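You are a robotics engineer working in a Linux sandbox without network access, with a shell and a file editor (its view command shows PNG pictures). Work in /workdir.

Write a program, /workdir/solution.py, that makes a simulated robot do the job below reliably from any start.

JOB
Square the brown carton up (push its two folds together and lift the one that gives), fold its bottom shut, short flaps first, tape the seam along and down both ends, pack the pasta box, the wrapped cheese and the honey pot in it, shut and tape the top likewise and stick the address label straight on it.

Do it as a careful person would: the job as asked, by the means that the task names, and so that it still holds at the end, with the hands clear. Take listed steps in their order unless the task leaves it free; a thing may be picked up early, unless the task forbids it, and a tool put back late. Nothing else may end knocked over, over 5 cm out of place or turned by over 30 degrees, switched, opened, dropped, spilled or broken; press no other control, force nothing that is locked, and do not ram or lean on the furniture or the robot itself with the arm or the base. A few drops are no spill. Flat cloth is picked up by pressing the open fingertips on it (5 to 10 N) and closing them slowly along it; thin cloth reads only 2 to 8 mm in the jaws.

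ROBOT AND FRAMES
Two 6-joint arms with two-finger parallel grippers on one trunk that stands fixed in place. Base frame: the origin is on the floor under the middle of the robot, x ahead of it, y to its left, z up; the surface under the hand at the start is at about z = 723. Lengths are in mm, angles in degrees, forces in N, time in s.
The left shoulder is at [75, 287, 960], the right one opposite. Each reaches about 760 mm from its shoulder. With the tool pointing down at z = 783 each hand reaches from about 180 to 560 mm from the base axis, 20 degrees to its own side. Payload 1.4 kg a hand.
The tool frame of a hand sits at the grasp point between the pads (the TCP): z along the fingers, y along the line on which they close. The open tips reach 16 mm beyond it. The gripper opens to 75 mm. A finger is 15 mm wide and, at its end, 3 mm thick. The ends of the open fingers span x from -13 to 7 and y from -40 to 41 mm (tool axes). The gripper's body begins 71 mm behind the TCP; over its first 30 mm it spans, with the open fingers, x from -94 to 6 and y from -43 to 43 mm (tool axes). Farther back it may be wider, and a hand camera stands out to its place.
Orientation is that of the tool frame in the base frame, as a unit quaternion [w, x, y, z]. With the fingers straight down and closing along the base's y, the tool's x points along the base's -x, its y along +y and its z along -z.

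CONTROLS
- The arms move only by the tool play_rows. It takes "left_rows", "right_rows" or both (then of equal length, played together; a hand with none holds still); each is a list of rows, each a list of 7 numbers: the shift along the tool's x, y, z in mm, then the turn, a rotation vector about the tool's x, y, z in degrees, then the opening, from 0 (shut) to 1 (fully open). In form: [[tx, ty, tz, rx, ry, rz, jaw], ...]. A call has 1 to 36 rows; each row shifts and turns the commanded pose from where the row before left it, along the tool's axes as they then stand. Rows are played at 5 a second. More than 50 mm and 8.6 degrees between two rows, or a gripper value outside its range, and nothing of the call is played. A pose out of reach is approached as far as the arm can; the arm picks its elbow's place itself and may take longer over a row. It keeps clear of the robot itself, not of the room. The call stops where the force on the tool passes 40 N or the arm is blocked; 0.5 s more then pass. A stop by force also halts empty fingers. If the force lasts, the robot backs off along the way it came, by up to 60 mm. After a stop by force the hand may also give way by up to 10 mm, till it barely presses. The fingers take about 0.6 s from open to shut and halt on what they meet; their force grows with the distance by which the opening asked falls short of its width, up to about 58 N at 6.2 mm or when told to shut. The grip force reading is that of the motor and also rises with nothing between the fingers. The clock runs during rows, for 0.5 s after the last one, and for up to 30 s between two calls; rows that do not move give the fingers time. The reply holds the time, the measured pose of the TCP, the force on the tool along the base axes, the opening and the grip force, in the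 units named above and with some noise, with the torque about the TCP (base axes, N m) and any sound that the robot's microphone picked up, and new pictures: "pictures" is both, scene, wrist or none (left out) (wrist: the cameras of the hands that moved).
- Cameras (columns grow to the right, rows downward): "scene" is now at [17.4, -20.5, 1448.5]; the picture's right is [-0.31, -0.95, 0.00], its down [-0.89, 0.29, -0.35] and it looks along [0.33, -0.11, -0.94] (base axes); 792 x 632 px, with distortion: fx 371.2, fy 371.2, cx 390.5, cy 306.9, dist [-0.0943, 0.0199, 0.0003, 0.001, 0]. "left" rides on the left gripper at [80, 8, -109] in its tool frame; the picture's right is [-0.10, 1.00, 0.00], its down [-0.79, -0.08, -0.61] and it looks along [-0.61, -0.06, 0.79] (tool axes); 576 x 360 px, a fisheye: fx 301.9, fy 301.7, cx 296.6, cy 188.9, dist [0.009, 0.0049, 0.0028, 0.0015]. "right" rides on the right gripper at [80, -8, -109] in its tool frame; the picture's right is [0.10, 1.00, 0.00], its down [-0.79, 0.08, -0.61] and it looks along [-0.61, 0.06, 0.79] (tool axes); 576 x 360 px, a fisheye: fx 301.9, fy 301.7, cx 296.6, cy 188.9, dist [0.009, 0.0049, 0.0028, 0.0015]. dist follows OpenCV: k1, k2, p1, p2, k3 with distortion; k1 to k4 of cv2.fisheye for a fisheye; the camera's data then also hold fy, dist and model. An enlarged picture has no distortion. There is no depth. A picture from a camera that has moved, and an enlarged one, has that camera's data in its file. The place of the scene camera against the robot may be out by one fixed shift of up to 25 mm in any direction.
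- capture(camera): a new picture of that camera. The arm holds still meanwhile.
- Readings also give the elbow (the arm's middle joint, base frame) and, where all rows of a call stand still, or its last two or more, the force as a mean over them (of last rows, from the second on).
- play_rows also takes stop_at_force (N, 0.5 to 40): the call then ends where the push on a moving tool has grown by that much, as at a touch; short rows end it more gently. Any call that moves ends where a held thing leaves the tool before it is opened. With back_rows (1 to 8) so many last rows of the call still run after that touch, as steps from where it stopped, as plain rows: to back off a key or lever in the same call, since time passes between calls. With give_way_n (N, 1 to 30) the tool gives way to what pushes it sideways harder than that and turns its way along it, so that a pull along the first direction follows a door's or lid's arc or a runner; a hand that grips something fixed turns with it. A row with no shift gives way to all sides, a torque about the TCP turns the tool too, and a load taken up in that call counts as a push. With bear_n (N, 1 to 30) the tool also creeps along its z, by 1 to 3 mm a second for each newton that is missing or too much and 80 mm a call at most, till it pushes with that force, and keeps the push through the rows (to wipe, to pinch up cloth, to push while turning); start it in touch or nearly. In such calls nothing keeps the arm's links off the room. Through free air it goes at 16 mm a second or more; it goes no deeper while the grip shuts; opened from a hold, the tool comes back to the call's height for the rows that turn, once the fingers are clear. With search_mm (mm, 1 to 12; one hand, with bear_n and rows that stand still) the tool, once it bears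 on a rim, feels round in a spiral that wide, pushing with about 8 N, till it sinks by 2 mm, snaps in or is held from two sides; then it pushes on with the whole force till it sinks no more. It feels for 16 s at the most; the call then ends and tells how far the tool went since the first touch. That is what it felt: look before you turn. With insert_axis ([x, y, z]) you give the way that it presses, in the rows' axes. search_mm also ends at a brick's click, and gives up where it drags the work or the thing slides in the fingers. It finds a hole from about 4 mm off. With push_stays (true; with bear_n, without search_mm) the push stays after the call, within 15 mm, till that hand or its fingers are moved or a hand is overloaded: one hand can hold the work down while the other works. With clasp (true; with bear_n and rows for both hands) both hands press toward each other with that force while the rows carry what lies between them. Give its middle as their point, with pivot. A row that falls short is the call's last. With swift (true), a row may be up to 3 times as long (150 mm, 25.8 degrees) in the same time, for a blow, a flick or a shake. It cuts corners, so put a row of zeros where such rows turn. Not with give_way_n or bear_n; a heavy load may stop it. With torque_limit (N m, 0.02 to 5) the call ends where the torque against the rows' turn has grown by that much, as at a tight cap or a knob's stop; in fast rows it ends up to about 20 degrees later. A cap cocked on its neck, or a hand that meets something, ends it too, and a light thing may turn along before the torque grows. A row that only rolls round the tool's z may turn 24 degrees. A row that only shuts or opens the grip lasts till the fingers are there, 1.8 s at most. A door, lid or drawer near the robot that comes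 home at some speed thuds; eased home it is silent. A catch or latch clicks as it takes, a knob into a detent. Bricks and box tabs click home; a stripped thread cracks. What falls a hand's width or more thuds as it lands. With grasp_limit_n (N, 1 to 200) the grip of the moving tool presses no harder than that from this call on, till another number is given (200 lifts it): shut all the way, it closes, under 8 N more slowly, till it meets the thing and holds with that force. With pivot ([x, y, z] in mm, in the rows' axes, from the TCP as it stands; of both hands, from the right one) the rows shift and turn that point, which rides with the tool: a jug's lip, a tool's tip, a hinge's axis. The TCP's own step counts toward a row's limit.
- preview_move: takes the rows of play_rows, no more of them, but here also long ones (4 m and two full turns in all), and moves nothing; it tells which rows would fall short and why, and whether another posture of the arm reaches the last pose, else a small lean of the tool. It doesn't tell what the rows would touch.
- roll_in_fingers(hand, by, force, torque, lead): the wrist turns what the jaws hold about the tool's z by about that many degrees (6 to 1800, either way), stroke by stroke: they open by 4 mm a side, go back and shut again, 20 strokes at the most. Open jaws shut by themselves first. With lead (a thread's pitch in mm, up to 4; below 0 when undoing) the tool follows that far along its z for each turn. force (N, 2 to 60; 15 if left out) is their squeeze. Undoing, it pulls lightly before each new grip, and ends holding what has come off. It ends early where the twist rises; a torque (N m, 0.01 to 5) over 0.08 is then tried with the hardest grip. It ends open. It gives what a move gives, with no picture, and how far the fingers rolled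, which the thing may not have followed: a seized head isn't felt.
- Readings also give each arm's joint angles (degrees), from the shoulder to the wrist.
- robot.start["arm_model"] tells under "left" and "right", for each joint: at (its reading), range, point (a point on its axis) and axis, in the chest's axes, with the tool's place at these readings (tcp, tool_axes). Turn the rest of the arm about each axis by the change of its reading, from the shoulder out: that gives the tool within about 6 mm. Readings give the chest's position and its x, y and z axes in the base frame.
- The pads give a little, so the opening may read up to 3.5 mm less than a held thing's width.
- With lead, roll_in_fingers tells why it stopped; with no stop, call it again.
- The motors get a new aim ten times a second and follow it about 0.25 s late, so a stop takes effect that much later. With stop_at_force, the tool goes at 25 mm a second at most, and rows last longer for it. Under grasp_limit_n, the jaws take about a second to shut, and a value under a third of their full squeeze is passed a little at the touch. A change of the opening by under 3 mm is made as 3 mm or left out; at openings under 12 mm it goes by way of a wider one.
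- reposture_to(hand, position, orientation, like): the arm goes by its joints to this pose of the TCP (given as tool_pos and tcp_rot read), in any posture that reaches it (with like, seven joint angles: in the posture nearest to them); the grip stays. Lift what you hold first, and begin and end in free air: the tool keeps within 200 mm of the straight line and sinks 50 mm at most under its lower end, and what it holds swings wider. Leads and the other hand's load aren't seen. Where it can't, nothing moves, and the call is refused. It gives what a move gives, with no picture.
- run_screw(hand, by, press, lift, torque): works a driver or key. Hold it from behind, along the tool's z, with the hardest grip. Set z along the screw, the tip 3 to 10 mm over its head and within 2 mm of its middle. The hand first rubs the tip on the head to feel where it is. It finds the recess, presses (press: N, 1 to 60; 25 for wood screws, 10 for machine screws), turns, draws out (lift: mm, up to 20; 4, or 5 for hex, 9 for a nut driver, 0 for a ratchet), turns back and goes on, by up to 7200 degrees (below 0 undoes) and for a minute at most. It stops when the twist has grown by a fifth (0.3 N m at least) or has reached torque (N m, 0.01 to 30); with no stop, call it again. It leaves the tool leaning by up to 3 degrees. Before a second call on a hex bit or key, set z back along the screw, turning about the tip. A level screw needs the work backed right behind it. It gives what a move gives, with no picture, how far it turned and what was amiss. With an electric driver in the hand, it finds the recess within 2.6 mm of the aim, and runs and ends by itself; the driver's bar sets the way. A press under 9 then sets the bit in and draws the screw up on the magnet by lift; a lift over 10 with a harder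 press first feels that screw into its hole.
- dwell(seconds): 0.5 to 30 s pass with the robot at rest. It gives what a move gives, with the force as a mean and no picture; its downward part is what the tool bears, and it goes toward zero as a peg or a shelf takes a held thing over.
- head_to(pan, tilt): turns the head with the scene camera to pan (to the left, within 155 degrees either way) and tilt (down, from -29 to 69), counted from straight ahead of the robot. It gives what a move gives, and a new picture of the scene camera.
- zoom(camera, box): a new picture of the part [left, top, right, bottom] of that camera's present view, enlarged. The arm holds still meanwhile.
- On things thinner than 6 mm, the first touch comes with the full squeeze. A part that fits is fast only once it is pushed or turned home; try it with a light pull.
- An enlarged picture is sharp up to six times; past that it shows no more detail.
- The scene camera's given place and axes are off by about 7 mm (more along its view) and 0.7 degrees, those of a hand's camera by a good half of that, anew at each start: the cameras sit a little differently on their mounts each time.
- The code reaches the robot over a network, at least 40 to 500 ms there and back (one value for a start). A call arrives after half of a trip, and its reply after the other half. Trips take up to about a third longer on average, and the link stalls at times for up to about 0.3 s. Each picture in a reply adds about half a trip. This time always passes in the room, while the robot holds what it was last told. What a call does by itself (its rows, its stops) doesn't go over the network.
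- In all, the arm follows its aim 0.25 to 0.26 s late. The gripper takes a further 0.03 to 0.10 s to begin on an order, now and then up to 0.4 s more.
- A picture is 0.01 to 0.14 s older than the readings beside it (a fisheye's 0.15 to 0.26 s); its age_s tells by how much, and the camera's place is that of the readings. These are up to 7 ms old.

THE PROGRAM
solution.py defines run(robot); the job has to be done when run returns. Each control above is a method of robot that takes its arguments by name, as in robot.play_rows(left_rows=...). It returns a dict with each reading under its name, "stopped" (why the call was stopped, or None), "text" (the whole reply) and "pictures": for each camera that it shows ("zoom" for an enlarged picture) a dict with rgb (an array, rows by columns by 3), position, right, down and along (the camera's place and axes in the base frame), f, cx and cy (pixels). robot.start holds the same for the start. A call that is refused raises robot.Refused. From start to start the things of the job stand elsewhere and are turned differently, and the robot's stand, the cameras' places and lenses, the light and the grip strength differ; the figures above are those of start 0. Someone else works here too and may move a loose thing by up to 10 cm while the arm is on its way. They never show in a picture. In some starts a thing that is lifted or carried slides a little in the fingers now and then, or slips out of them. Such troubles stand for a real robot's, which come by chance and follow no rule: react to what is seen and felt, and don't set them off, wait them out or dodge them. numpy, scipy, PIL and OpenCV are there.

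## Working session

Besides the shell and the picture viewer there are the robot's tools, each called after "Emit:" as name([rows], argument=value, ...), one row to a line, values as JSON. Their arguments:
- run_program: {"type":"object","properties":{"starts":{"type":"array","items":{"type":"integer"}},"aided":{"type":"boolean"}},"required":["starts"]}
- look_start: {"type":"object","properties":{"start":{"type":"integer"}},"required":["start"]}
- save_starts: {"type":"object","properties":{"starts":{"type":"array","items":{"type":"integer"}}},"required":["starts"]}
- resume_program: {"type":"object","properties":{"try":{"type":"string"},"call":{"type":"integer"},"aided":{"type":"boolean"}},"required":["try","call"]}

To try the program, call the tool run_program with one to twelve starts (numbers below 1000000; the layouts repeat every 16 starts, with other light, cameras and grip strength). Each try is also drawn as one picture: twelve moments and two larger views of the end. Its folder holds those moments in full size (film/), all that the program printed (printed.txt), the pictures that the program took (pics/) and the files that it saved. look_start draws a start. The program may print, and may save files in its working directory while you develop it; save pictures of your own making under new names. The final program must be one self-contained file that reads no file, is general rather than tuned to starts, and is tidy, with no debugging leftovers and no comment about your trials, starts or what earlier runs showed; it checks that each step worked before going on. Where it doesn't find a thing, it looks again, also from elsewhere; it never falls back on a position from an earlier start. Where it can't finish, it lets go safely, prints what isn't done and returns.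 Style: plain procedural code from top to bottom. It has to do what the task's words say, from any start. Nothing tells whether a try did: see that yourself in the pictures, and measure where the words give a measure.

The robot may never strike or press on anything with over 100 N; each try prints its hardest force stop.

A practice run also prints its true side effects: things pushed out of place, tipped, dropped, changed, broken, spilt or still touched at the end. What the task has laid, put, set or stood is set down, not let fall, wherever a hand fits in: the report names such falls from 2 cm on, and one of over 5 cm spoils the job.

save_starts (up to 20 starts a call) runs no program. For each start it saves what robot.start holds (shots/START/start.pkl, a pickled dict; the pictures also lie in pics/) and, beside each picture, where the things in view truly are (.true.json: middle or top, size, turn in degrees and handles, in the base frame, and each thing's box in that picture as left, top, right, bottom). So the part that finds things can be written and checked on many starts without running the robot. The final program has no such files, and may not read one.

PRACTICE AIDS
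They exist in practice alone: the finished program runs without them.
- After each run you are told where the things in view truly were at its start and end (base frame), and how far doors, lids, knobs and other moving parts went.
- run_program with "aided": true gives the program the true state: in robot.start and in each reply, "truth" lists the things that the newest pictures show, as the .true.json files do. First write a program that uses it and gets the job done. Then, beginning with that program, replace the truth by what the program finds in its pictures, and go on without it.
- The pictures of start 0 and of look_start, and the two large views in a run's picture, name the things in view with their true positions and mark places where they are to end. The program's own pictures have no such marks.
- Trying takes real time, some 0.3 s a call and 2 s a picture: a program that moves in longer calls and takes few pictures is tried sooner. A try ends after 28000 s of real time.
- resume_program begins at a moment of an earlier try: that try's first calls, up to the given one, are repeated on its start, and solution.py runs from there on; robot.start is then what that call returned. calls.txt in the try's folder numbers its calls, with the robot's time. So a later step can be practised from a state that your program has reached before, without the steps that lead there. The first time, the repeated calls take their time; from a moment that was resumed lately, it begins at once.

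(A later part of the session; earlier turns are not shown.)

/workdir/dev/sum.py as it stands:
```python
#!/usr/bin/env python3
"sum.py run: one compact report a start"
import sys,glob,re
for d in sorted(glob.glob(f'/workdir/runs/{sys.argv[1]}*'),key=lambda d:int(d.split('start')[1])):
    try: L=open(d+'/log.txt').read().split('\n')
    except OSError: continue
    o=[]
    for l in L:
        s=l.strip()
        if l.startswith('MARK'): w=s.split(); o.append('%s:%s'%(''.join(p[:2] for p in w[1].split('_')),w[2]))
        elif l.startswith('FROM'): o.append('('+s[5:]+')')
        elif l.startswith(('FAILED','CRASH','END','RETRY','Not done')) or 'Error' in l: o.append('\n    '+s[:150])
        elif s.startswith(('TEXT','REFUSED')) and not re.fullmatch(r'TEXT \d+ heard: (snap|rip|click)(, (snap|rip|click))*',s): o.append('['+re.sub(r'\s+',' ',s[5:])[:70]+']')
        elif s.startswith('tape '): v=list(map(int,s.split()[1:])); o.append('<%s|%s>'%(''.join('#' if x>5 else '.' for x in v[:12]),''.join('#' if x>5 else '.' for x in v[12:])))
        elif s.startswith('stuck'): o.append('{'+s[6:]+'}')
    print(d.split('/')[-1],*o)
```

```bash
cd /workdir && python3 dev/sum.py 116 | cut -c1-600
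```

```text
116_start112 ca:56 su:67 squp:114 stup:131 fobo:177 <############|#######.....> tabo:287 tuov:321 pa:471 foto:521 <############|############> tato:632 {[-4.4 -0.1  0. ] -0.9 0.79 1.00} stla:681 
    END
116_start113 ca:56 su:67 squp:121 stup:137 fobo:182 <############|#######.....> tabo:288 tuov:323 pa:457 foto:506 <############|##########..> tato:616 {[-1.7  3.2  0. ] -3.6 0.74 1.00} stla:667 
    END
116_start114 ca:56 su:67 squp:148 stup:165 fobo:215 <############|#######.....> tabo:327 
    RETRY turn_over 347 the carton is no longer where it was found tuov:372 pa:510 foto:561 <############|##########..> tato:674 {[-1.4  1.6  0. ] -2.2 0.85 1.00} stla:720 
    END
116_start116 ca:56 su:67 squp:131 stup:148 fobo:194 <############|#######.....> tabo:310 tuov:344 pa:474 foto:525 <############|############> tato:634 {[2.1 4.8 0. ] -0.1 0.75 1.00} stla:679 
    END
116_start117 ca:56 su:67 squp:118 stup:134 fobo:184 <############|#######.....> tabo:294 tuov:327 [395 stopped in row 8 (left hand): the held thing left the tool; the co] 
    RETRY pack 396 the left hand has lost its hold pa:485 foto:539 <############|############> tato:651 {[-1.2  3.3  0. ] -0.0 0.70 1.00} stla:704 
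    END
116_start119 ca:56 su:67 [86 stopped in row 26 (right hand): the force on the tool passed its li] 
    RETRY square_up 86 stopped in row 26 (right hand): the force on the tool passed its limit at 40 N (the readings are from after th squp:120 stup:138 fobo:201 <############|#######.....> tabo:312 tuov:346 pa:476 foto:526 <############|############> tato:635 {[-0.4  0.5  0. ] -1.0 0.80 1.00} stla:681 
    END
116_start120 ca:56 su:67 squp:100 stup:117 fobo:163 <############|#######.....> tabo:272 tuov:305 pa:432 foto:483 <############|##########.#> tato:590 {[0.1 4.  0. ] 0.1 0.80 1.00} stla:636 
    END
116_start122 ca:56 su:67 squp:99 stup:117 fobo:178 <############|#######.....> tabo:290 tuov:325 pa:467 foto:516 <############|#######.####> tato:633 {[0.8 3.3 0. ] -0.7 0.78 1.00} stla:683 
    END
116_start123 ca:56 su:67 squp:101 stup:118 fobo:169 <############|#######.....> tabo:280 tuov:313 pa:445 foto:494 <############|########...#> tato:601 [630 left hand out of reach, approached as far as the arm can: row 4 (r] [631 left hand out of reach, approached as far as the arm can: row 1 (r] [632 left hand out of reach, approached as far as the arm can: row 1 (r] 
    RETRY stick_label 632 a pose was out of reach [638 left hand out of reach, approached as far as the arm can: row 6 (r] [639 left hand out of reach, approached as far as the arm can: row 1 (r] [640 left hand out of reach, approached as far as the arm can: row 1 (r] {[-0.8  0.8  0. ] 1.6 0.75 1.00} stla:651 
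    END
116_start125 ca:56 su:67 squp:99 stup:117 fobo:177 <############|#######.....> tabo:286 tuov:321 pa:472 foto:524 <############|##########..> tato:637 {[-3.   2.3  0. ] 0.3 0.81 1.00} stla:689 
    END
116_start126 ca:56 su:67 squp:122 stup:140 fobo:203 <############|#######.....> tabo:318 tuov:351 pa:482 foto:533 <############|############> tato:646 {[1.  2.5 0. ] -0.4 0.81 1.00} stla:692 
    END
116_start127 ca:56 su:67 squp:118 stup:136 fobo:196 <############|#######.....> tabo:310 tuov:344 pa:472 foto:521 <############|#########..#> tato:633 {[-4.9  4.   0. ] 0.2 0.79 1.00} stla:676 
    END
```

```bash
cd /workdir && wc -l src/*.py && ls runs | tail -20
```

```text
   187 src/a_geometry.py
   346 src/b_motion.py
   322 src/c_seeing.py
   146 src/d_calibrate.py
   154 src/e_carton.py
   150 src/f_look.py
   231 src/g_square.py
   156 src/h_turn.py
    99 src/i_flaps.py
   302 src/j_tape.py
    70 src/k_flip.py
   238 src/l_pack.py
    39 src/m_top.py
   107 src/n_label.py
    74 src/y_run.py
  2621 total
115_start104
115_start105
115_start108
115_start109
115_start96
115_start97
115_start98
115_start99
116_start112
116_start113
116_start114
116_start116
116_start117
116_start119
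116_start120
116_start122
116_start123
116_start125
116_start126
116_start127
```

```bash
cd /workdir && cat src/a_geometry.py src/b_motion.py
```

```text
"""Squares up, shuts, tapes, packs and labels a carton with two arms.

Lengths are in mm, angles in degrees and forces in N. All places are in the frame in which the
scene camera and both arms are brought to agree at the start; it lies close to the base frame.
"""
import contextlib
import itertools
import re

import cv2
import numpy as np
from scipy.optimize import least_squares
from scipy.spatial.transform import Rotation

X, Y, Z = np.eye(3)
SIDE = {"left": 1, "right": -1}
OTHER = {"left": "right", "right": "left"}
TABLE_Z, MAT_Z = 720.0, 723.0


class Trouble(Exception):
    """A step did not go as it should."""


class Slip(Trouble):
    """A held thing has left the fingers."""


# ---------------------------------------------------------------- geometry

def vec(*values):
    return np.array(values, float)


def norm(v):
    return np.linalg.norm(v, axis=-1)


def unit(v):
    return v / norm(v)


def sin(angle):
    return np.sin(np.radians(angle))


def cos(angle):
    return np.cos(np.radians(angle))


def heading(v):
    return np.degrees(np.arctan2(v[1], v[0]))


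def wrapped(angle, period=360):
    return (angle + period / 2) % period - period / 2


def turn(vector):
    """The rotation matrix of a rotation vector."""
    return cv2.Rodrigues(np.radians(vector))[0]


def turn_of(matrix):
    """The rotation vector of a rotation matrix."""
    return np.degrees(Rotation.from_matrix(matrix).as_rotvec())


def frame(z, y):
    """Axes with the given z, and with y as near as it can be to the given one."""
    z = unit(z)
    y = unit(y - z * (z @ y))
    return np.column_stack([np.cross(y, z), y, z])


def pointing(hand, pitch=0, roll=0, spin=0, yaw=0):
    """Tool axes: from straight down, pitched ahead, rolled to the middle and spun about the fingers."""
    s = SIDE[hand]
    return turn(Z * yaw) @ turn(-X * s * roll) @ turn(-Y * pitch) @ frame(-Z, Y) @ turn(-Z * s * spin)


def block(low, high):
    """An upright solid between two corners. A solid is its middle, its axes and its half sizes."""
    low, high = vec(*low), vec(*high)
    return (low + high) / 2, np.eye(3), (high - low) / 2


def gap_to_solids(balls, solids):
    middle, axes, half = (np.array(part) for part in zip(*solids))
    beyond = np.abs((balls[None, :, :3] - middle[:, None]) @ axes) - half[:, None]
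    return (norm(np.maximum(beyond, 0)) + np.minimum(beyond.max(2), 0) - balls[:, 3]).min()


def gap_to_balls(a, b):
    return (norm(a[:, None, :3] - b[None, :, :3]) - a[:, None, 3] - b[None, :, 3]).min()


def carried(balls, place, axes):
    """Balls (x, y, z, radius) that are given in a frame of their own, set at its place."""
    return np.column_stack([place + balls[:, :3] @ axes.T, balls[:, 3]])


# ---------------------------------------------------------------- the arms

LOWEST = vec(-148, -88, 2, -88, 2, -118)
HIGHEST = vec(173, 118, 175, 88, 178, 118)
STIFFNESS = vec(300, 200, 210, 12.5, 12.9, 9.7)  # N m per radian
ROOT = {hand: vec(60, 300 * s, 960) for hand, s in SIDE.items()}
SHOULDER, UPPER_ARM, FOREARM, WRIST, BEND = 20.0, 264.0, 252.2, 74.0, 13.76
WRIST_TO_TCP = vec(44, 0, 166.6)
TCP, TIP = vec(0, 0, 0), vec(-1, 0, 16)
JAW_SPAN = 75.0
HEAD = block((-120, -110, 0), (110, 110, 1550))
OWN_BODY = [block((-200, -445, 0), (160, 445, 862))] + [block((0, y - 62, 0), (122, y + 62, 1010)) for y in (-300, 300)]


def chain(hand, q):
    """For joint angles q: the TCP, the tool's axes, a point on each joint's axis, and these axes."""
    s = SIDE[hand]
    out = vec(cos(q[0]), -s * sin(q[0]), 0)
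    across = vec(-out[1], out[0], 0)
    pitch = q[1] + q[2] + q[3]
    upper, fore, last, fifth = (sin(a) * out + cos(a) * Z for a in (q[1], q[1] + q[2] - BEND, pitch, pitch - 90))
    shoulder = ROOT[hand] + SHOULDER * out
    elbow = shoulder + UPPER_ARM * upper
    knuckle = elbow + FOREARM * fore
    wrist = knuckle + WRIST * last
    z = sin(q[4]) * last - s * cos(q[4]) * across
    side = sin(q[4]) * across + s * cos(q[4]) * last
    axes = np.column_stack([-fifth * cos(q[5]) - s * side * sin(q[5]), side * cos(q[5]) - s * fifth * sin(q[5]), z])
    points = np.array([ROOT[hand], shoulder, elbow, knuckle, wrist, wrist])
    return wrist + axes @ WRIST_TO_TCP, axes, points, np.array([-s * Z, across, across, across, s * fifth, -s * z])


def joints_for(hand, place, axes):
    """The joint angles, elbow up, for a pose of the TCP."""
    s = SIDE[hand]
    wrist = place - axes @ WRIST_TO_TCP - ROOT[hand]
    bearing = heading(wrist)
    out = vec(cos(bearing), sin(bearing), 0)
    z = axes[:, 2]
    pitch = wrapped(heading((z[2], z @ out)) - 135) + 135
    fifth = sin(pitch) * Z - cos(pitch) * out
    ahead, up = norm(wrist[:2]) - SHOULDER - WRIST * sin(pitch), wrist[2] - WRIST * cos(pitch)
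    stretch = (ahead ** 2 + up ** 2 - UPPER_ARM ** 2 - FOREARM ** 2) / (2 * UPPER_ARM * FOREARM)
    elbow = np.degrees(np.arccos(np.clip(stretch, -1, 1)))
    shoulder = heading((up, ahead)) - heading((UPPER_ARM + FOREARM * cos(elbow), FOREARM * sin(elbow)))
    swing = np.degrees(np.arcsin(np.clip(z[1] * out[0] - z[0] * out[1], -1, 1)))
    spin = heading((-fifth @ axes[:, 0], fifth @ axes[:, 1]))
    return vec(-s * bearing, shoulder, elbow + BEND, pitch - shoulder - elbow - BEND, 90 + s * swing, -s * spin)


def levers(hand, q, at):
    """How far the tool's point `at` goes for a radian of each joint."""
    place, axes, points, joint_axes = chain(hand, q)
    return np.cross(joint_axes, place + axes @ at - points)


def spare(hand, q):
    """About how many degrees are left to the joints' limits, to full stretch and to the robot's own body."""
    place, axes, points, _ = chain(hand, q)
    balls = np.vstack([carried(hand_balls(hand, 40), place, axes), np.column_stack([points[3:5], (45, 36)])])
    ahead = (points[4] - points[0]) @ unit(points[1] - points[0])
    return min((q - LOWEST).min(), (HIGHEST - q).min(), q[2] - BEND - 12, q[1] + 45, ahead / 4 - 10, gap_to_solids(balls, OWN_BODY) / 2 - 2)


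def hand_balls(hand, jaw):
    """Balls that fill the hand, in its own frame; the first three are its camera."""
    s = SIDE[hand]
    balls = [(85, 8 * s, -122, 22), (45, 4 * s, -128, 8), (10, 2 * s, -130, 8), (-44, 0, -135, 31), (-78, 0, -110, 18)]
    balls += [(x, y, -86, 20) for x in (-76, -44, -12) for y in (-25, 25)]
    balls += [(x, y, -77, 8) for x in (-88, -58, -28, 0) for y in (-37, 37)]
    finger = ((-1, 1, 10, 6), (-4, 3, -4, 8), (-4, 6, -22, 10), (-22, 6, -28, 10), (-6, 10, -44, 13),
              (-36, 10, -46, 13), (-6, 13, -62, 14), (-42, 13, -64, 14), (-80, 13, -66, 14))
    return np.array(balls + [(x, k * (jaw / 2 + y), z, r) for x, y, z, r in finger for k in (-1, 1)], float)


def arm_balls(hand, q):
    """Balls that fill the arm's links."""
    _, _, points, axes = chain(hand, q)
    _, shoulder, elbow, knuckle, wrist, _ = points
    fifth = SIDE[hand] * axes[4]
    bulge = elbow + 60 * turn(axes[1] * (q[1] + q[2] - 90)) @ Z
    balls = [(*p, 42) for p in np.linspace(shoulder, elbow, 6)[1:]] + [(*p, 36) for p in np.linspace(bulge, knuckle, 7)]
    return np.array(balls + [(*knuckle, 45), (*(knuckle + wrist) / 2 + 35 * fifth, 38), (*wrist + 50 * fifth, 38), (*wrist, 36)])


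# ---------------------------------------------------------------- moving

LINK = {"robot": None, "reading": None, "heard": []}
WORLD = {"scene": (np.eye(3), np.zeros(3)), "mat": vec(420, 0, MAT_Z), "carton": None, "things": {}, "homes": {}, "placed": [], "fallen": set(),
         "pan": None, "laid": np.inf}
ARM = {hand: {} for hand in SIDE}
MOST_LEAD = 108.0


def call(name, **arguments):
    """Uses one of the robot's controls, and keeps its readings and what it heard."""
    try:
        reply = getattr(LINK["robot"], name)(**arguments)
    except LINK["robot"].Refused as refusal:
        raise Trouble(f"{name} was refused: {refusal}")
    if "left_tool_pos" in reply:
        LINK["reading"] = reply
    for line in reply["text"].splitlines():
        if line.startswith("heard:"):
            LINK["heard"] += [sound.strip() for sound in line[6:].split(",")]
    return reply


def read_pose(hand):
    w, x, y, z = LINK["reading"][hand + "_tcp_rot"]
    return vec(*LINK["reading"][hand + "_tool_pos"]), Rotation.from_quat([x, y, z, w]).as_matrix()


def read_joints(hand):
    return joints_for(hand, *read_pose(hand))


def read_gap(hand):
    return LINK["reading"][hand + "_finger_gap"]


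def true_pose(hand, q, errors=None):
    """Where the tool is when the joints read q. Errors: six of the joints, then shift and tilt of the root."""
    errors = ARM[hand]["errors"] if errors is None else errors
    place, axes = chain(hand, q + errors[:6])[:2]
    tilt = turn(vec(*errors[9:11], 0))
    return ROOT[hand] + errors[6:9] + tilt @ (place - ROOT[hand]), tilt @ axes


def pose_of(hand):
    return true_pose(hand, read_joints(hand))


def where(hand, at=TIP):
    place, axes = pose_of(hand)
    return place + axes @ at


def way(place, axes, jaw=None, at=TIP, push=np.zeros(3)):
    """A way point: the tool's point `at` is at the place and pushes with a force; the jaws' gap is in mm."""
    return {"place": place, "axes": axes, "jaw": jaw, "at": at, "push": push}


def shifted(point, shift=np.zeros(3), **changes):
    return {**point, "place": point["place"] + shift, **changes}


def aim(hand, shift=np.zeros(3), **changes):
    """The way point that the hand was last sent to, with changes."""
    return shifted(ARM[hand]["aim"], shift, **changes)


def joints_at(hand, point):
    """What the joints read at a way point."""
    errors = ARM[hand]["errors"]
    untilt = turn(vec(*errors[9:11], 0)).T
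    place = point["place"] - point["axes"] @ point["at"] - ROOT[hand] - errors[6:9]
    return joints_for(hand, ROOT[hand] + untilt @ place, untilt @ point["axes"]) - errors[:6]


def way_at(hand, q, jaw, at=TIP):
    place, axes = true_pose(hand, q)
    return way(place + axes @ at, axes, jaw, at)


def led_joints(hand, point):
    """The joint angles that bring the soft arm to a way point: they lead by what each joint bears, as far as the robot allows."""
    q, load = joints_at(hand, point), ARM[hand]["load"]
    torque = levers(hand, q, point["at"]) @ point["push"]
    if load:
        torque += levers(hand, q, load["middle"]) @ Z * load["weight"]
    give = torque / 1000 / STIFFNESS
    return q + np.degrees(give) * MOST_LEAD / max(norm(give @ levers(hand, q, TCP)), MOST_LEAD)


def command_for(hand, point):
    """The joint angles to ask for; where the wrist is at a limit, the point keeps its place and the tool leans."""
    wanted = led_joints(hand, point) + ARM[hand]["trim"]
    q = np.clip(wanted, LOWEST + 0.7, HIGHEST - 0.7)
    lever = levers(hand, q, point["at"])
    q[:3] += np.linalg.lstsq(lever[:3].T, (wanted - q) @ lever, rcond=0.05)[0]
    return q


def take_over(hand):
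    """Goes on from where the hand is, as the robot does at the start and after a stop."""
    arm = ARM[hand]
    arm.update(sent=read_pose(hand), aim=way_at(hand, read_joints(hand), arm["aim"]["jaw"], arm["aim"]["at"]), adrift=True)


def fall_short(hand, mm, deg):
    """Goes on from the nearest pose in reach, as the robot does; it lies by so much from the pose asked for."""
    place, axes = ARM[hand]["sent"]
    near_place, near_axes = chain(hand, read_joints(hand) + command_for(hand, aim(hand)) - joints_at(hand, aim(hand)))[:2]
    ARM[hand].update(sent=(place + mm * unit(near_place - place), axes @ turn(deg * unit(turn_of(axes.T @ near_axes)))), adrift=True)


def fall_in(hand):
    """Rows are relative, so after a stop the robot's aim is known only roughly. This sets it anew, where the robot allows."""
    place, axes = ARM[hand]["sent"]
    with contextlib.suppress(Trouble):
        call("reposture_to", hand=hand, position=place.tolist(), orientation=np.roll(Rotation.from_matrix(axes).as_quat(), 1).tolist(),
             like=LINK["reading"][hand + "_joint angles"])
        ARM[hand]["adrift"] = False


def rows_for(paths):
    """Rows for lists of way points. Each comes with the number of its point and the poses that it asks for."""
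    poses = {hand: ARM[hand]["sent"] for hand in paths}
    for index, points in enumerate(zip(*paths.values())):
        goals = {hand: chain(hand, command_for(hand, point))[:2] for hand, point in zip(paths, points)}
        steps = {hand: (goals[hand][0] - place, turn_of(axes.T @ goals[hand][1])) for hand, (place, axes) in poses.items()}
        parts = int(max(max(norm(shift) / 48, norm(twist) / 8.3) for shift, twist in steps.values())) + 1
        for _ in range(parts):
            row = {}
            for (hand, (shift, twist)), point in zip(steps.items(), points):
                place, axes = poses[hand]
                row[hand] = [*map(float, axes.T @ shift / parts), *map(float, twist / parts), float(np.clip(point["jaw"] / JAW_SPAN, 0, 1))]
                poses = {**poses, hand: (place + shift / parts, axes @ turn(twist / parts))}
            yield row, index, poses


def play(paths, rest=0, **options):
    """Plays lists of way points, one a row, for one hand or both, and waits for `rest` seconds.

    It passes over a point that is just out of reach, and goes on if a thing has only shifted in the fingers.
    """
    paths = {hand: points + points[-1:] * round(5 * rest) for hand, points in paths.items()}
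    while all(paths.values()):
        rows = list(itertools.islice(rows_for(paths), 36))
        reply = call("play_rows", **{hand + "_rows": [row[hand] for row, _, _ in rows] for hand in paths}, **options)
        loose = re.search(r"row (\d+) \((left|right) hand\): the held thing left", reply["text"])
        short = re.findall(r"(left|right) hand out of reach, [^:]*: row (\d+) .*?short by ([\d.]+) mm and ([\d.]+)", reply["text"])
        _, done, poses = rows[min(int(loose[1] if loose else short[0][1] if short else 36), len(rows)) - 1]
        for hand in paths:
            ARM[hand].update(sent=poses[hand], aim=paths[hand][done])
            if reply["stopped"]:
                take_over(hand)
        for hand, _, mm, deg in [] if reply["stopped"] else short:
            fall_short(hand, float(mm), float(deg))
        if loose:
            wait(1.5)
            if read_gap(loose[2]) < 0.3:
                raise Slip(f"the {loose[2]} hand has lost its hold")
        elif reply["stopped"] or any(float(one[2]) > 20 for one in short):
            raise Trouble(reply["stopped"] or "a pose was out of reach")
        for hand in paths:
            ARM[hand]["aim"] = paths[hand][done]
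        passed = not loose and bool(short or len(rows) < 36)
        paths = {hand: points[done + passed:] for hand, points in paths.items()}


def move(paths, mm=20, deg=5, **options):
    """Moves one hand or both straight through their way points, by at most mm and deg a row."""
    last = {hand: ARM[hand]["aim"] for hand in paths}
    fine = {hand: [] for hand in paths}
    for together in zip(*paths.values()):
        legs = {}
        for hand, b in zip(paths, together):
            a = last[hand]
            a = shifted(a, a["axes"] @ (b["at"] - a["at"]), at=b["at"])
            last[hand] = b = {**b, "jaw": a["jaw"] if b["jaw"] is None else b["jaw"]}
            legs[hand] = a, b, turn_of(a["axes"].T @ b["axes"])
        count = max(max((norm(b["place"] - a["place"]) + 2 * norm(b["push"] - a["push"])) / mm, norm(twist) / deg)
                    for a, b, twist in legs.values())
        for t in np.linspace(0, 1, int(count + 2 - 1e-6) if count > 1 else 2)[1:]:
            for hand, (a, b, twist) in legs.items():
                blend = {key: a[key] + (b[key] - a[key]) * t for key in ("place", "jaw", "push")}
                fine[hand].append({**b, **blend, "axes": a["axes"] @ turn(twist * t)})
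    play(fine, **options)


def wait(seconds):
    while seconds > 0:
        call("dwell", seconds=float(np.clip(seconds, 0.5, 30)))
        seconds -= 30


def lag(hand):
    """How far a hand is from its aim."""
    return where(hand, aim(hand)["at"]) - aim(hand)["place"]


def settle(*hands, within=1.0):
    """Brings free hands to their aim: what the joints fall short by is added to the command."""
    for _ in range(4):
        if all(norm(lag(hand)) < within for hand in hands):
            return
        for hand in hands:
            short = joints_at(hand, aim(hand)) - read_joints(hand)
            ARM[hand]["trim"] = np.clip(ARM[hand]["trim"] + 0.8 * short, -6, 6)
        play({hand: [aim(hand)] for hand in hands}, rest=0.6)


def body_balls(hand, q, jaw, loaded=True):
    """Balls that fill the hand, what it holds and the arm."""
    own = [hand_balls(hand, jaw)] + ([ARM[hand]["load"]["balls"]] if loaded and ARM[hand]["load"] else [])
    return np.vstack([carried(np.vstack(own), *true_pose(hand, q)), arm_balls(hand, q)])


def surroundings(but=None):
    """The things beside the mat as solids; whatever stands behind the mat counts as one wall that leans back."""
    x, y, _ = WORLD["mat"]
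    solids = [block((near + back, -700, 0), (1200, left, top)) for back, top in ((0, 850), (30, 1000))
              for near, left in ((max(x + 180, 605), min(y, x - 410) + 10), (x + 180, y - 100))]
    return solids + [solid for name, thing in WORLD["things"].items() if name != but for solid in thing["solids"]]


def carton_solids():
    return list(boards(WORLD["carton"]).values()) if WORLD["carton"] else []


def obstacles():
    """All that a hand on its way keeps clear of. Till the things are found, the table counts as higher."""
    table = block((WORLD["mat"][0] - 185, -700, 0), (1200, 900, MAT_Z if WORLD["things"] else 800))
    return [table, HEAD] + surroundings() + carton_solids()


def ease(hand, points, solids=None):
    """How well the way points suit an arm: its spare degrees, or half its room (mm) if that is less."""
    least = np.inf
    for point in points:
        least = min(least, spare(hand, led_joints(hand, point)))
        if solids and least > -10:
            least = min(least, gap_to_solids(body_balls(hand, joints_at(hand, point), point["jaw"] or 0), solids) / 2)
    return least


def choose(choices, worth, enough=7):
    """The first of the choices that is worth enough, or else the best."""
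    best, most = None, -np.inf
    for choice in choices:
        value = worth(choice)
        if value > most:
            best, most = choice, value
        if most >= enough:
            break
    return best, most


def room_for(hand, jaw):
    """A function that tells how much room (mm) the arm has at given joint angles."""
    solids, other = obstacles(), OTHER[hand]
    other_arm = body_balls(other, read_joints(other), read_gap(other))

    def room(q):
        balls = body_balls(hand, q, jaw)
        return min(gap_to_solids(balls, solids), gap_to_balls(balls, other_arm) - 15, 20 + 4 * spare(hand, q))
    return room


def route(hand, corners, pace):
    """Joint angles, one set a row, that ease from corner to corner."""
    path = []
    for a, b in zip(corners, corners[1:]):
        poses = [chain(hand, q)[:2] for q in np.linspace(a, b, 5)]
        length = sum(max(norm(p1 - p0) / 36, norm(turn_of(r0.T @ r1)) / 6.5) for (p0, r0), (p1, r1) in zip(poses, poses[1:]))
        t = np.linspace(0, 1, int(1.25 * length / pace) + 3)[1:]
        path += list(a + np.outer(t - 0.3 * np.sin(2 * np.pi * t) / (2 * np.pi), b - a))
    return path


def travel(hand, point, rest=0.6):
    """Takes a hand through free air to a way point, round whatever stands between."""
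    jaw = aim(hand)["jaw"] if point["jaw"] is None else point["jaw"]
    start, end = (np.clip(joints_at(hand, p), LOWEST, HIGHEST) for p in (aim(hand), point))
    room = room_for(hand, max(jaw, read_gap(hand)))
    ends = [(chain(hand, q)[0], room(q)) for q in (start, end)]
    load = ARM[hand]["load"]

    def lack(q):
        place, axes = chain(hand, q)[:2]
        wanted = min(22, *(there - 3 + 0.15 * norm(place - end_place) for end_place, there in ends))
        lean = np.degrees(np.arccos(np.clip(axes[2] @ load["up"], -1, 1))) - 40 if load and "up" in load else 0
        return max(wanted - room(q), lean)

    dice = np.random.default_rng(0)
    best, least = None, np.inf
    for attempt in range(600):
        stops = np.linspace(start, end, 2 + (attempt > 0) + (attempt > 150))
        stops[1:-1] += dice.normal(size=stops[1:-1].shape) * min(6 + attempt / 5, 30)
        path = route(hand, stops, 0.65 if load else 1)
        worst = 0
        for k in dice.permutation(len(path)):
            worst = max(worst, lack(path[k]))
            if worst >= least:
                break
        if worst < least:
            best, least = path, worst
        if least <= 0:
            break
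    if least > 15:
        raise Trouble(f"the {hand} arm finds no way")
    ARM[hand]["trim"], middle = np.zeros(6), len(best) // 2
    path = [way_at(hand, q, jaw) for q in best[:-1]] + [{**point, "jaw": jaw}]
    if ARM[hand]["adrift"]:
        play({hand: path[:middle]})
        fall_in(hand)
        path = path[middle:]
    play({hand: path}, rest=rest)


def park(*hands):
    """Takes the hands out to the sides, clear of the scene camera's view."""
    for hand in hands or SIDE:
        point = way(vec(330, 520 * SIDE[hand], 1000), pointing(hand, 10, yaw=35 * SIDE[hand]))
        if norm(aim(hand)["place"] - point["place"]) > 60:
            travel(hand, point, rest=0)


def above(point, up):
    """A way point above another; close to the robot it lies a little ahead, too."""
    return shifted(point, up * Z + X * np.clip(380 - (point["place"] - point["axes"] @ point["at"])[0], 0, 25))


def put_back(hand):
    """Sets what a hand holds down where it was taken."""
    name, (origin, own) = ARM[hand]["load"]["name"], ARM[hand]["load"]["pose"]
    home = WORLD["homes"][name]
    lying = choose([way(home["place"] + ahead * X, home["axes"] @ own.T, 0, origin) for ahead in (0, 8, 16)], lambda point: ease(hand, [point]), -1)[0]
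    travel(hand, above(lying, 110))
    move({hand: [shifted(lying, 16 * Z)]}, mm=12, rest=0.6)
    if norm(lag(hand)) < 12:
        settle(hand, within=2)
    move({hand: [lying]}, mm=4)
    ARM[hand]["load"], WORLD["things"][name] = None, home
    WORLD["fallen"].discard(name)
    move({hand: [aim(hand)]}, rest=0.4)
    #D print('  down', off(hand), force(hand))
    move({hand: [aim(hand, jaw=min(read_gap(hand) + 33, JAW_SPAN))]}, rest=0.6)
    move({hand: [aim(hand, 50 * Z), above(aim(hand), 110)]}, mm=15)
```

```bash
cd /workdir && cat src/g_square.py src/n_label.py src/y_run.py
```

```text
# ---------------------------------------------------------------- squaring the carton up

ANCHOR, HOOK = vec(7, 3, 16), vec(7, -JAW_SPAN / 2, 16)
# A stance is a hand's pitch, roll and spin; an offset is a place along the folds.
STANCES = {"left": [vec(pitch, roll, spin) for spin in (0, -25, 25) for roll in (25, 15) for pitch in (10, 0, 20, 30)],
           "right": [vec(pitch, 15, 0) for pitch in (10, 0, 20, 30)]}
OFFSETS = (-10, -25, 10, -40, 25, 40)
CARRYING = {"yaw": -10, "left": vec(15, 22, 0), "right": vec(15, 15, 0)}


def hold_at(base, yaw, **more):
    """How the lying carton is held: the middle of the wall that it lies on, its heading, the hands' stances,
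    and how far the right finger is above its usual height and down the wall from the fold."""
    return {**CARRYING, "base": base, "yaw": yaw, "up": 0, "deep": 0, **more}


def lying_tube(hold, angle):
    """The carton on its side, opened by an angle."""
    axes = turn(Z * hold["yaw"]) @ ON_SIDE
    return carton_at(hold["base"] - axes[:, 0] * WIDTH / 2 * cos(angle), axes, shear=angle - 90)


def base_of(tube):
    return vec(*wall(tube, RIGHT)[0][:2], MAT_Z)


def anchor_way(hold, squeeze=0, out=0, up=0):
    """The shut left fingers at the carton's left fold, planted on the mat unless they are up."""
    left = turn(Z * hold["yaw"]) @ Y
    push = -squeeze * left if up else -0.72 * squeeze * left - (5 + 0.3 * squeeze) * Z
    return way(hold["base"] + left * (126 + out) + Z * up, pointing("left", *hold["left"], hold["yaw"]), 0, ANCHOR, push)


def hook_way(hold, angle, squeeze=0, out=0, up=0):
    """The open right fingers astride the right fold, squeezing it toward the left one."""
    left = turn(Z * hold["yaw"]) @ Y
    tip = hold["base"] - 122 * left + 3.4 * Z + (160 - hold["deep"]) * (Z * sin(angle) - left * cos(angle))
    return way(tip - left * out + Z * (up + hold["up"]), pointing("right", *hold["right"], hold["yaw"]), JAW_SPAN, HOOK,
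               squeeze * unit(hold["base"] + 122 * left - tip))


def flat_hold(flat, offset, **stances):
    return hold_at(flat["place"] + flat["axes"] @ vec(offset, 80, 0), flat["yaw"], **stances)


def raised(hold, angle):
    """The right hand pitches ahead as it goes up."""
    return {**hold, "right": hold["right"] + X * angle / 10}


def fold_stance(hand, flat, offset):
    """The best stance for a hand at its fold of the flat carton, and how well that suits it."""
    def ways(hold):
        if hand == "left":
            return [anchor_way(hold, 20, out=4), anchor_way(hold, up=45)]
        return [hook_way(hold, 2, 20, out=8, up=-4), hook_way(hold, 27), hook_way(raised(hold, 80), 80)]
    return choose(STANCES[hand], lambda stance: ease(hand, ways(flat_hold(flat, offset, **{hand: stance})), surroundings()))


def shove_flat(flat, hand):
    """Pushes the flat carton by a flap's edge, away from what stands too close on a hand's side."""
    offset, _ = choose((-70, 70, -90, 90, -115, 115), lambda offset: fold_stance(hand, flat, offset)[1])
    hold = flat_hold(flat, offset, **{hand: fold_stance(hand, flat, offset)[0]})
    start = anchor_way(hold, out=3, up=3) if hand == "left" else hook_way(hold, 2, out=5, up=-5)
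    inward = -SIDE[hand] * Y
    travel(hand, shifted(start, 60 * Z))
    move({hand: [shifted(start, 8 * Z)]}, mm=12)
    settle(hand)
    move({hand: [start, shifted(start, 50 * inward), shifted(start, 44 * inward + 10 * Z), shifted(start, 44 * inward + 90 * Z)]}, mm=9)
    park(hand)


def fold_hold(flat, first=0):
    """A hold at the folds that suits both hands, and the hand that has too little room there, if any."""
    offset, _ = choose(np.roll(OFFSETS, -first), lambda offset: min(fold_stance(hand, flat, offset)[1] for hand in SIDE), 6)
    plans = {hand: fold_stance(hand, flat, offset) for hand in SIDE}
    tight = min(SIDE, key=lambda hand: plans[hand][1])
    #D print('  folds', offset, {h: (p[0], round(p[1])) for h, p in plans.items()})
    return flat_hold(flat, offset, left=plans["left"][0], right=plans["right"][0]), tight if plans[tight][1] < 3 else None


def reach_folds(first):
    """Brings the fingers over the two folds of the flat carton."""
    for _ in range(6):
        flat = WORLD["flat"] = look_at_flat(WORLD["flat"])
        hold, tight = fold_hold(flat, first)
        if tight:
            park()
            shove_flat(flat, tight)
            continue
        travel("left", anchor_way(hold, out=3, up=45), rest=0)
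        travel("right", hook_way(hold, 2, out=8, up=40))
        if norm(look_at_flat(flat)["place"] - flat["place"]) < 5:
            return hold
    raise Trouble("the fingers find no room at the carton's folds")


def squeeze_folds(hold, angle, newtons, mm=8):
    """Pushes the folds together with the right one lifted to an angle; gives the span between the fingers."""
    move({"left": [anchor_way(hold, newtons)], "right": [hook_way(hold, angle, newtons)]}, mm=mm, rest=0.4)
    #D tell('sq', hold['up'], angle, newtons, off('left'), off('right'), norm(where("left", ANCHOR) - where("right", HOOK)), force('right'))
    return norm(where("left", ANCHOR) - where("right", HOOK))


def crack_open(hold):
    """Pushes the folds together and lifts the right one; tells whether the carton "opens", "holds" or the finger "slips"."""
    move({"left": [anchor_way(hold, out=3, up=7)]}, mm=10, rest=0.6)
    settle("left")
    move({"left": [anchor_way(hold, out=2)] * 2, "right": [hook_way(hold, 2, out=8, up=up) for up in (10, 0)]}, mm=12, rest=0.6)
    settle("right", within=0.8)
    span, outcome = squeeze_folds(hold, 2, 7, 5), "slips"
    if span > 389 and span - squeeze_folds(hold, 2, 29) < 22:
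        squeeze_folds(hold, 10, 29, 5)
        closer = span - squeeze_folds(hold, 27, 12)
        if 6 < closer < 28:
            return "opens"
        outcome = "holds" if -5 < closer <= 6 else "slips"
        squeeze_folds(hold, 8, 5)
    move({"left": [anchor_way(hold, out=3, up=up) for up in (3, 45)], "right": [hook_way(hold, 2, out=8, up=up) for up in (15, 50)]}, mm=12)
    return outcome


def raise_fold(hold, angle):
    """Lifts the right fold on from an angle till the carton is nearly square; gives the hold."""
    steps = [(now, np.interp(now, (27, 80), (12, 9))) for now in np.linspace(angle, 80, 7)]
    WORLD["carton"] = lying_tube(hold, 60)
    move({"left": [anchor_way(hold, newtons) for _, newtons in steps],
          "right": [hook_way(raised(hold, now), now, newtons) for now, newtons in steps]}, mm=10, rest=0.4)
    #D tell('open', off('left'), off('right'), force('right'))
    return raised(hold, 80)


def open_flat():
    """Opens the flat carton between the hands; gives their hold.

    It opens best when pushed at its upper layer, so the right finger goes as high as it can without slipping over.
    """
    WORLD["carton"], up = None, -1.0
    for attempt in range(12):
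        hold = {**reach_folds(attempt // 3), "up": up}
        outcome = crack_open(hold)
        if outcome == "opens":
            return raise_fold(hold, 32)
        up = wrapped(up + (1.1 if outcome == "holds" else -1.5) + 2, 9) - 2
    raise Trouble("the carton does not open")


def tube_station():
    """Where the carton has room to be leant over and stood up."""
    def room(hold):
        points = np.vstack([carton_edges(lying_tube(hold, angle), [(side, end) for side in range(4) for end in (-1, 1)])[0] for angle in (80, 136)])
        return gap_to_solids(np.column_stack([points, np.zeros(len(points))]), surroundings())
    return choose([hold_at(vec(x, y, MAT_Z), CARRYING["yaw"]) for y in range(0, -101, -10) for x in (465, 450)], room, 12)[0]


def carry_tube(hold):
    """Slides the carton, squeezed between the hands, to its station, sideways first; gives the hold as the fingers find it there."""
    station = {**tube_station(), "up": hold["up"], "deep": hold["deep"]}
    steps = [{key: hold[key] + (station[key] - hold[key]) * t for key in hold} for t in np.linspace(0, 1, 5)]
    for step, t in zip(steps, (0, 0.4, 0.8, 1, 1)):
        step["base"][1] = hold["base"][1] + (station["base"][1] - hold["base"][1]) * t
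    move({"left": [anchor_way(step, 9, up=10) for step in steps], "right": [hook_way(step, 80, 9) for step in steps]}, mm=9, deg=3, rest=0.6)
    anchor, hook = where("left", ANCHOR), where("right", HOOK)
    yaw = heading(anchor - hook) - 90
    #D tell('carried', station['base'], off('left'), off('right'), force('right'), yaw, norm((anchor - hook)[:2]))
    return {**station, "yaw": yaw, "base": vec(*anchor[:2], MAT_Z) - turn(Z * yaw) @ Y * 124}


def lean_tube(hold, angle):
    """Leans the carton's walls past upright for a while, so that they spring back to square."""
    left = turn(Z * hold["yaw"]) @ Y

    def pressed(now):
        return {**hook_way(hold, now), "push": 12 * (left * cos(now) - Z * sin(now)) + 5 * (left * sin(now) + Z * cos(now))}

    move({"left": [anchor_way(hold, out=12, up=14)], "right": [pressed(82)]}, mm=8)
    move({"left": [aim("left", -110 * aim("left")["axes"][:, 2])]})
    WORLD["carton"] = lying_tube(hold, 85)
    park("left")
    #D tell('alone', off('right'), force('right'))
    move({"right": [pressed(now) for now in np.linspace(82, angle, 7)]}, mm=10)
    wait(14)
    #D tell('leant', angle, off('right'), force('right'))
    move({"right": [hook_way(hold, now, up=5) for now in np.linspace(angle, 85, 7)]}, mm=12)
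    move({"right": [aim("right", 60 * Z)]})
    return look_at_carton(lying_tube(hold, 90), shear=8, flaps=3, or_else=[lying_tube(hold, now) for now in (50, 62, 74)])


def take_tube(tube):
    """Takes the open carton between the hands again."""
    hold, angle = hold_at(base_of(tube), yaw_of(tube), deep=15), 90 + tube["shear"]
    travel("left", anchor_way(hold, out=14, up=45), rest=0)
    travel("right", hook_way(hold, angle, out=14, up=50))
    move({"left": [anchor_way(hold, out=14, up=10), anchor_way(hold, 9, up=10)],
          "right": [hook_way(hold, angle, out=14, up=3), hook_way(hold, min(angle, 80), 9)]}, mm=9)
    return hold


def reopen(angle):
    """Opens the carton again when it has sunk back to an angle; gives the hold."""
    hold = {**fold_hold(WORLD["flat"])[0], "up": -9}
    travel("left", anchor_way(hold, out=12, up=45), rest=0)
    travel("right", hook_way(hold, angle, out=14, up=60))
    move({"left": [anchor_way(hold, out=12, up=5), anchor_way(hold, out=6)], "right": [hook_way(hold, angle, out=14, up=up) for up in (10, 0)]}, mm=9)
    if squeeze_folds(hold, angle, 12) < norm(anchor_way(hold)["place"] - hook_way(hold, angle)["place"]) - 24:
        raise Trouble("a finger has slipped over its fold")
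    return raise_fold({**hold, "up": -5}, angle + 4)


def take_and_open():
    """Takes the carton between the hands and opens it, however flat it lies; gives the hold."""
    tube = WORLD["carton"]
    if tube and tube["shear"] > -25:
        return take_tube(tube)
    if tube:
        axes = turn(Z * yaw_of(tube))
        WORLD["flat"] = {"place": base_of(tube) - 80 * axes[:, 1], "axes": axes, "yaw": yaw_of(tube)}
    return reopen(90 + tube["shear"]) if tube and tube["shear"] > -83 else open_flat()


def square_up():
    angle = 132
    for _ in range(4):
        shear = lean_tube(carry_tube(take_and_open()), angle)["shear"]
        if shear > -4:
            return
        angle = min(angle - 1.2 * shear, 152)
    if shear < -8:
        raise Trouble("the carton does not stay square")


# ---------------------------------------------------------------- the label

LABEL_ASIDE, LABEL_GRIP = 38, -41


def label_way(place, axes, pitch, swing, jaw=0):
    """The left fingertips at a place, nearly level and one above the other, for a label that has these axes."""
    return way(place, axes @ pointing("left", pitch, 0, -90, swing), jaw)


def laying_ways(carton, pitch, swing):
    """The label's free end comes down first, and the rest is laid toward the robot."""
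    return [label_way(on_top(carton, LABEL_GRIP + ahead, LABEL_ASIDE, up), carton["axes"], pitch, swing)
            for ahead, up in ((24, 95), (21, 58), (10, 36), (3, 19), (0, 6))]


def take_label():
    """Pinches the end of the label that juts from the feeder and peels it off; gives the hand's pitch and swing."""
    def pinch(label, pitch, swing):
        return label_way(label["place"] + label["axes"] @ vec(LABEL_GRIP, 0, 74), label["axes"], pitch, swing, 44)

    def worth(choice):
        solids = surroundings(but="label") + carton_solids() + obstacles()[:1]
        return min(ease("left", [drawn_back(pinch(label, *choice), *back) for back in ((0, 0), (50, 0), (50, 70))], solids),
                   ease("left", laying_ways(WORLD["carton"], *choice)))

    for _ in range(4):
        label = find_thing("label")
        choice = choose([(pitch, swing) for swing in (0, -6, 6, -12, 12, -18, 18, -24, 24) for pitch in (68, 62)], worth, 8)[0]
        travel("left", drawn_back(pinch(label, *choice), 50), rest=1)
        now = locate_again(close_picture(label), label, 15)
        #D print('  label', choice, '%.2f %.2f' % (now['share'], now['colour']), now['count'], now['place'] - label['place'])
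        if now["count"] < 20 or now["share"] > 0.4 and norm(now["place"] - label["place"]) < 6:
            for back in (30, 10):
                move({"left": [drawn_back(pinch(label, *choice), back)]}, mm=8, rest=0.6)
                settle("left", within=1.5)
            move({"left": [pinch(label, *choice)]}, mm=8, rest=1)
            move({"left": [aim("left", jaw=0)]}, grasp_limit_n=20, rest=1)
            #D lab('shut')
            move({"left": [aim("left", up * Z - back * label["axes"][:, 0]) for back, up in ((3, 15), (10, 35), (25, 60), (45, 95))]}, mm=6)
            balls = np.array([(x, 30, z, 24) for x in (-20, 20) for z in (50, 90)], float)
            ARM["left"]["load"] = {"name": "label", "weight": 0, "middle": TIP, "balls": balls, "stance": choice}
            return choice
    raise Trouble("the label is not caught")


def lay_label(choice):
    travel("left", laying_ways(WORLD["carton"], *choice)[0])
    path = laying_ways(track_carton(WORLD["carton"]), *choice)
    move({"left": path[:1]}, rest=0.6)
    settle("left", within=1.5)
    move({"left": path[1:]}, mm=5, rest=0.4)
    ARM["left"]["load"]["balls"] = np.zeros((0, 4))
    #D lab('lay')


def smooth_label():
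    """Presses the label's far end down, draws the left finger out from under its near end, and strokes it flat."""
    carton, left_arm = WORLD["carton"], body_balls("left", read_joints("left"), 0)

    def finger(stance, along, aside=0, up=0, newtons=7):
        axes = pointing("right", *stance, yaw_of(carton))
        return way(on_top(carton, along, LABEL_ASIDE + aside, up), axes, 0, TIP + vec(8, 3, 0) * np.tanh(-4 * axes[2]), -newtons * Z * (up == 0))

    def worth(stance):
        strokes = [finger(stance, along, aside, up) for along in (-52, 52) for aside in (-25, 25) for up in (0, 40)]
        pressing = [body_balls("right", joints_at("right", finger(stance, along)), 0) for along in (46, 24)]
        return min(ease("right", strokes), ease("right", strokes, surroundings()) + 5, gap_to_balls(np.vstack(pressing), left_arm) / 5)

    stance, value = choose([(pitch, roll, spin) for spin in (-90, -80) for roll in (50, 43) for pitch in (20, 16, 24, 12)], worth, 6)
    #D print('  stance', stance, value)
    travel("right", finger(stance, 46, 0, 40))
    settle("right", within=2)
    move({"right": [finger(stance, 46, 0, 3), finger(stance, 46), finger(stance, 26)]}, mm=5, rest=0.4)
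    #D lab('press')
    move({"left": [aim("left", jaw=10)]}, rest=0.8)
    ARM["left"]["load"] = None
    WORLD["placed"].append("label")
    move({"left": [aim("left", -45 * carton["axes"][:, 0])]}, mm=5)
    move({"left": [drawn_back(aim("left"), 40, 40)]})
    park("left")
    move({"right": [finger(stance, -54), finger(stance, -54, 0, 20)]}, mm=6)
    for aside, start, end in ((25, 50, -54), (-25, 50, -54), (0, 10, 54)):
        move({"right": [finger(stance, start, aside, 20), finger(stance, start, aside, 3)]}, mm=14)
        move({"right": [finger(stance, start, aside), finger(stance, end, aside), finger(stance, end, aside, 20)]}, mm=7)
    move({"right": [aim("right", 50 * Z)]})


def label_askew():
    """By how many degrees the label on the carton is askew; nothing if none is seen there."""
    carton = look_at_carton(flaps=0)
    spot = on_top(carton, 0, LABEL_ASIDE)
    label = locate(scene_picture(spot, 170), "stuck label", spot, 44, yaw_of(carton) + np.arange(-20, 21, 4), 4, spot[2])
    #D print('  stuck', (label['place'] - spot) @ carton['axes'], label['yaw'] - yaw_of(carton), '%.2f %.2f' % (label['share'], label['colour'])); lab('done'); shot('end', spot, 190)
    return abs(label["yaw"] - yaw_of(carton)) if label["colour"] > 0.4 and label["share"] > 0.4 else None


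def stick_label():
    for _ in range(4):
        askew = label_askew() if "label" in WORLD["placed"] else None
        if askew is not None:
            if askew > 5:
                print(f"The label is on, but askew by {askew:.0f} degrees.")
            return
        lay_label(ARM["left"]["load"]["stance"] if ARM["left"]["load"] else take_label())
        smooth_label()
    raise Trouble("the label is not on the carton")
# ---------------------------------------------------------------- the job

STEPS = (("measuring the arms", calibrate), ("finding the things", survey), ("squaring the carton up", square_up),
         ("standing it up", stand_up), ("folding its bottom shut", fold_bottom), ("taping its bottom", tape_seam),
         ("turning it over", turn_over), ("packing it", pack), ("folding its top shut", fold_top), ("taping its top", tape_seam),
         ("sticking the label on", stick_label))


def back_off(hand):
    """Ends a hand's push, lets go of a flap, and takes the hand up."""
    arm = ARM[hand]
    if arm["load"] and arm["load"]["weight"] and read_gap(hand) < 12:
        WORLD["fallen"].add(arm["load"]["name"])
        arm["load"] = None
    jaw = 0 if arm["load"] else read_gap(hand) + 15 * (read_gap(hand) > 0.8)
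    arm["trim"], here = np.zeros(6), way_at(hand, read_joints(hand), jaw)
    play({hand: [here]}, rest=0.8)
    if here["place"][2] < 960:
        lifts = [drawn_back(here, back, up) for up in (100, 60, 25) for back in (15, 50)]
        move({hand: [choose(lifts, lambda point: ease(hand, [point]), 1)[0]]}, mm=12)


def let_go():
    """Frees both hands after some trouble, and sets down what they hold."""
    for action, hand in itertools.product((back_off, put_back, park), ("right", "left")):
        if action is not put_back or ARM[hand]["load"] and ARM[hand]["load"]["weight"]:
            try:
                action(hand)
            except Trouble as trouble:
                print(f"Trouble while letting go: {trouble}.")


def look_again():
    """Finds the carton after some trouble, whatever has become of it."""
    carton = WORLD["carton"]
    if carton and is_lying(carton) and max(*carton["upper"], *carton["lower"]) < 45:
        hold = hold_at(base_of(carton), yaw_of(carton))
        look_at_carton(shear=8, flaps=3, or_else=[lying_tube(hold, angle) for angle in range(4, 110, 12)], anyhow=True)
    elif carton and is_shut(carton) and not is_lying(carton):
        tops = [{**carton, "upper": upper} for upper in ((SHUT, AJAR) if WORLD["laid"] < np.inf else (AJAR, SHUT))]
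        look_at_carton(tops[0], flaps=0, or_else=tops[1:], anyhow=True)
    elif carton:
        look_at_carton(shear=8, flaps=0 if is_shut(carton) else 20, anyhow=True)


def carry_out(what, step):
    """Does a step of the job, and takes it up again after trouble; tells whether it got done."""
    for attempt in range(5):
        try:
            if attempt:
                look_again()
            step()
            return True
        except Trouble as trouble:
            #D troubled(step, trouble)
            print(f"Trouble while {what}: {trouble}.")
            let_go()
    return False


def begin(robot):
    LINK.update(robot=robot, reading=robot.start)
    for hand in SIDE:
        ARM[hand].update(errors=USUAL_ERRORS, trim=np.zeros(6), load=None, aim={"jaw": JAW_SPAN, "at": TIP})
        take_over(hand)


def run(robot):
    begin(robot)
    for number, (what, step) in enumerate(STEPS):
        if not carry_out(what, step):
            print("Not done: " + ", ".join(what for what, _ in STEPS[number:]) + ".")
            return
    print("The carton is packed, taped and labelled.")
```

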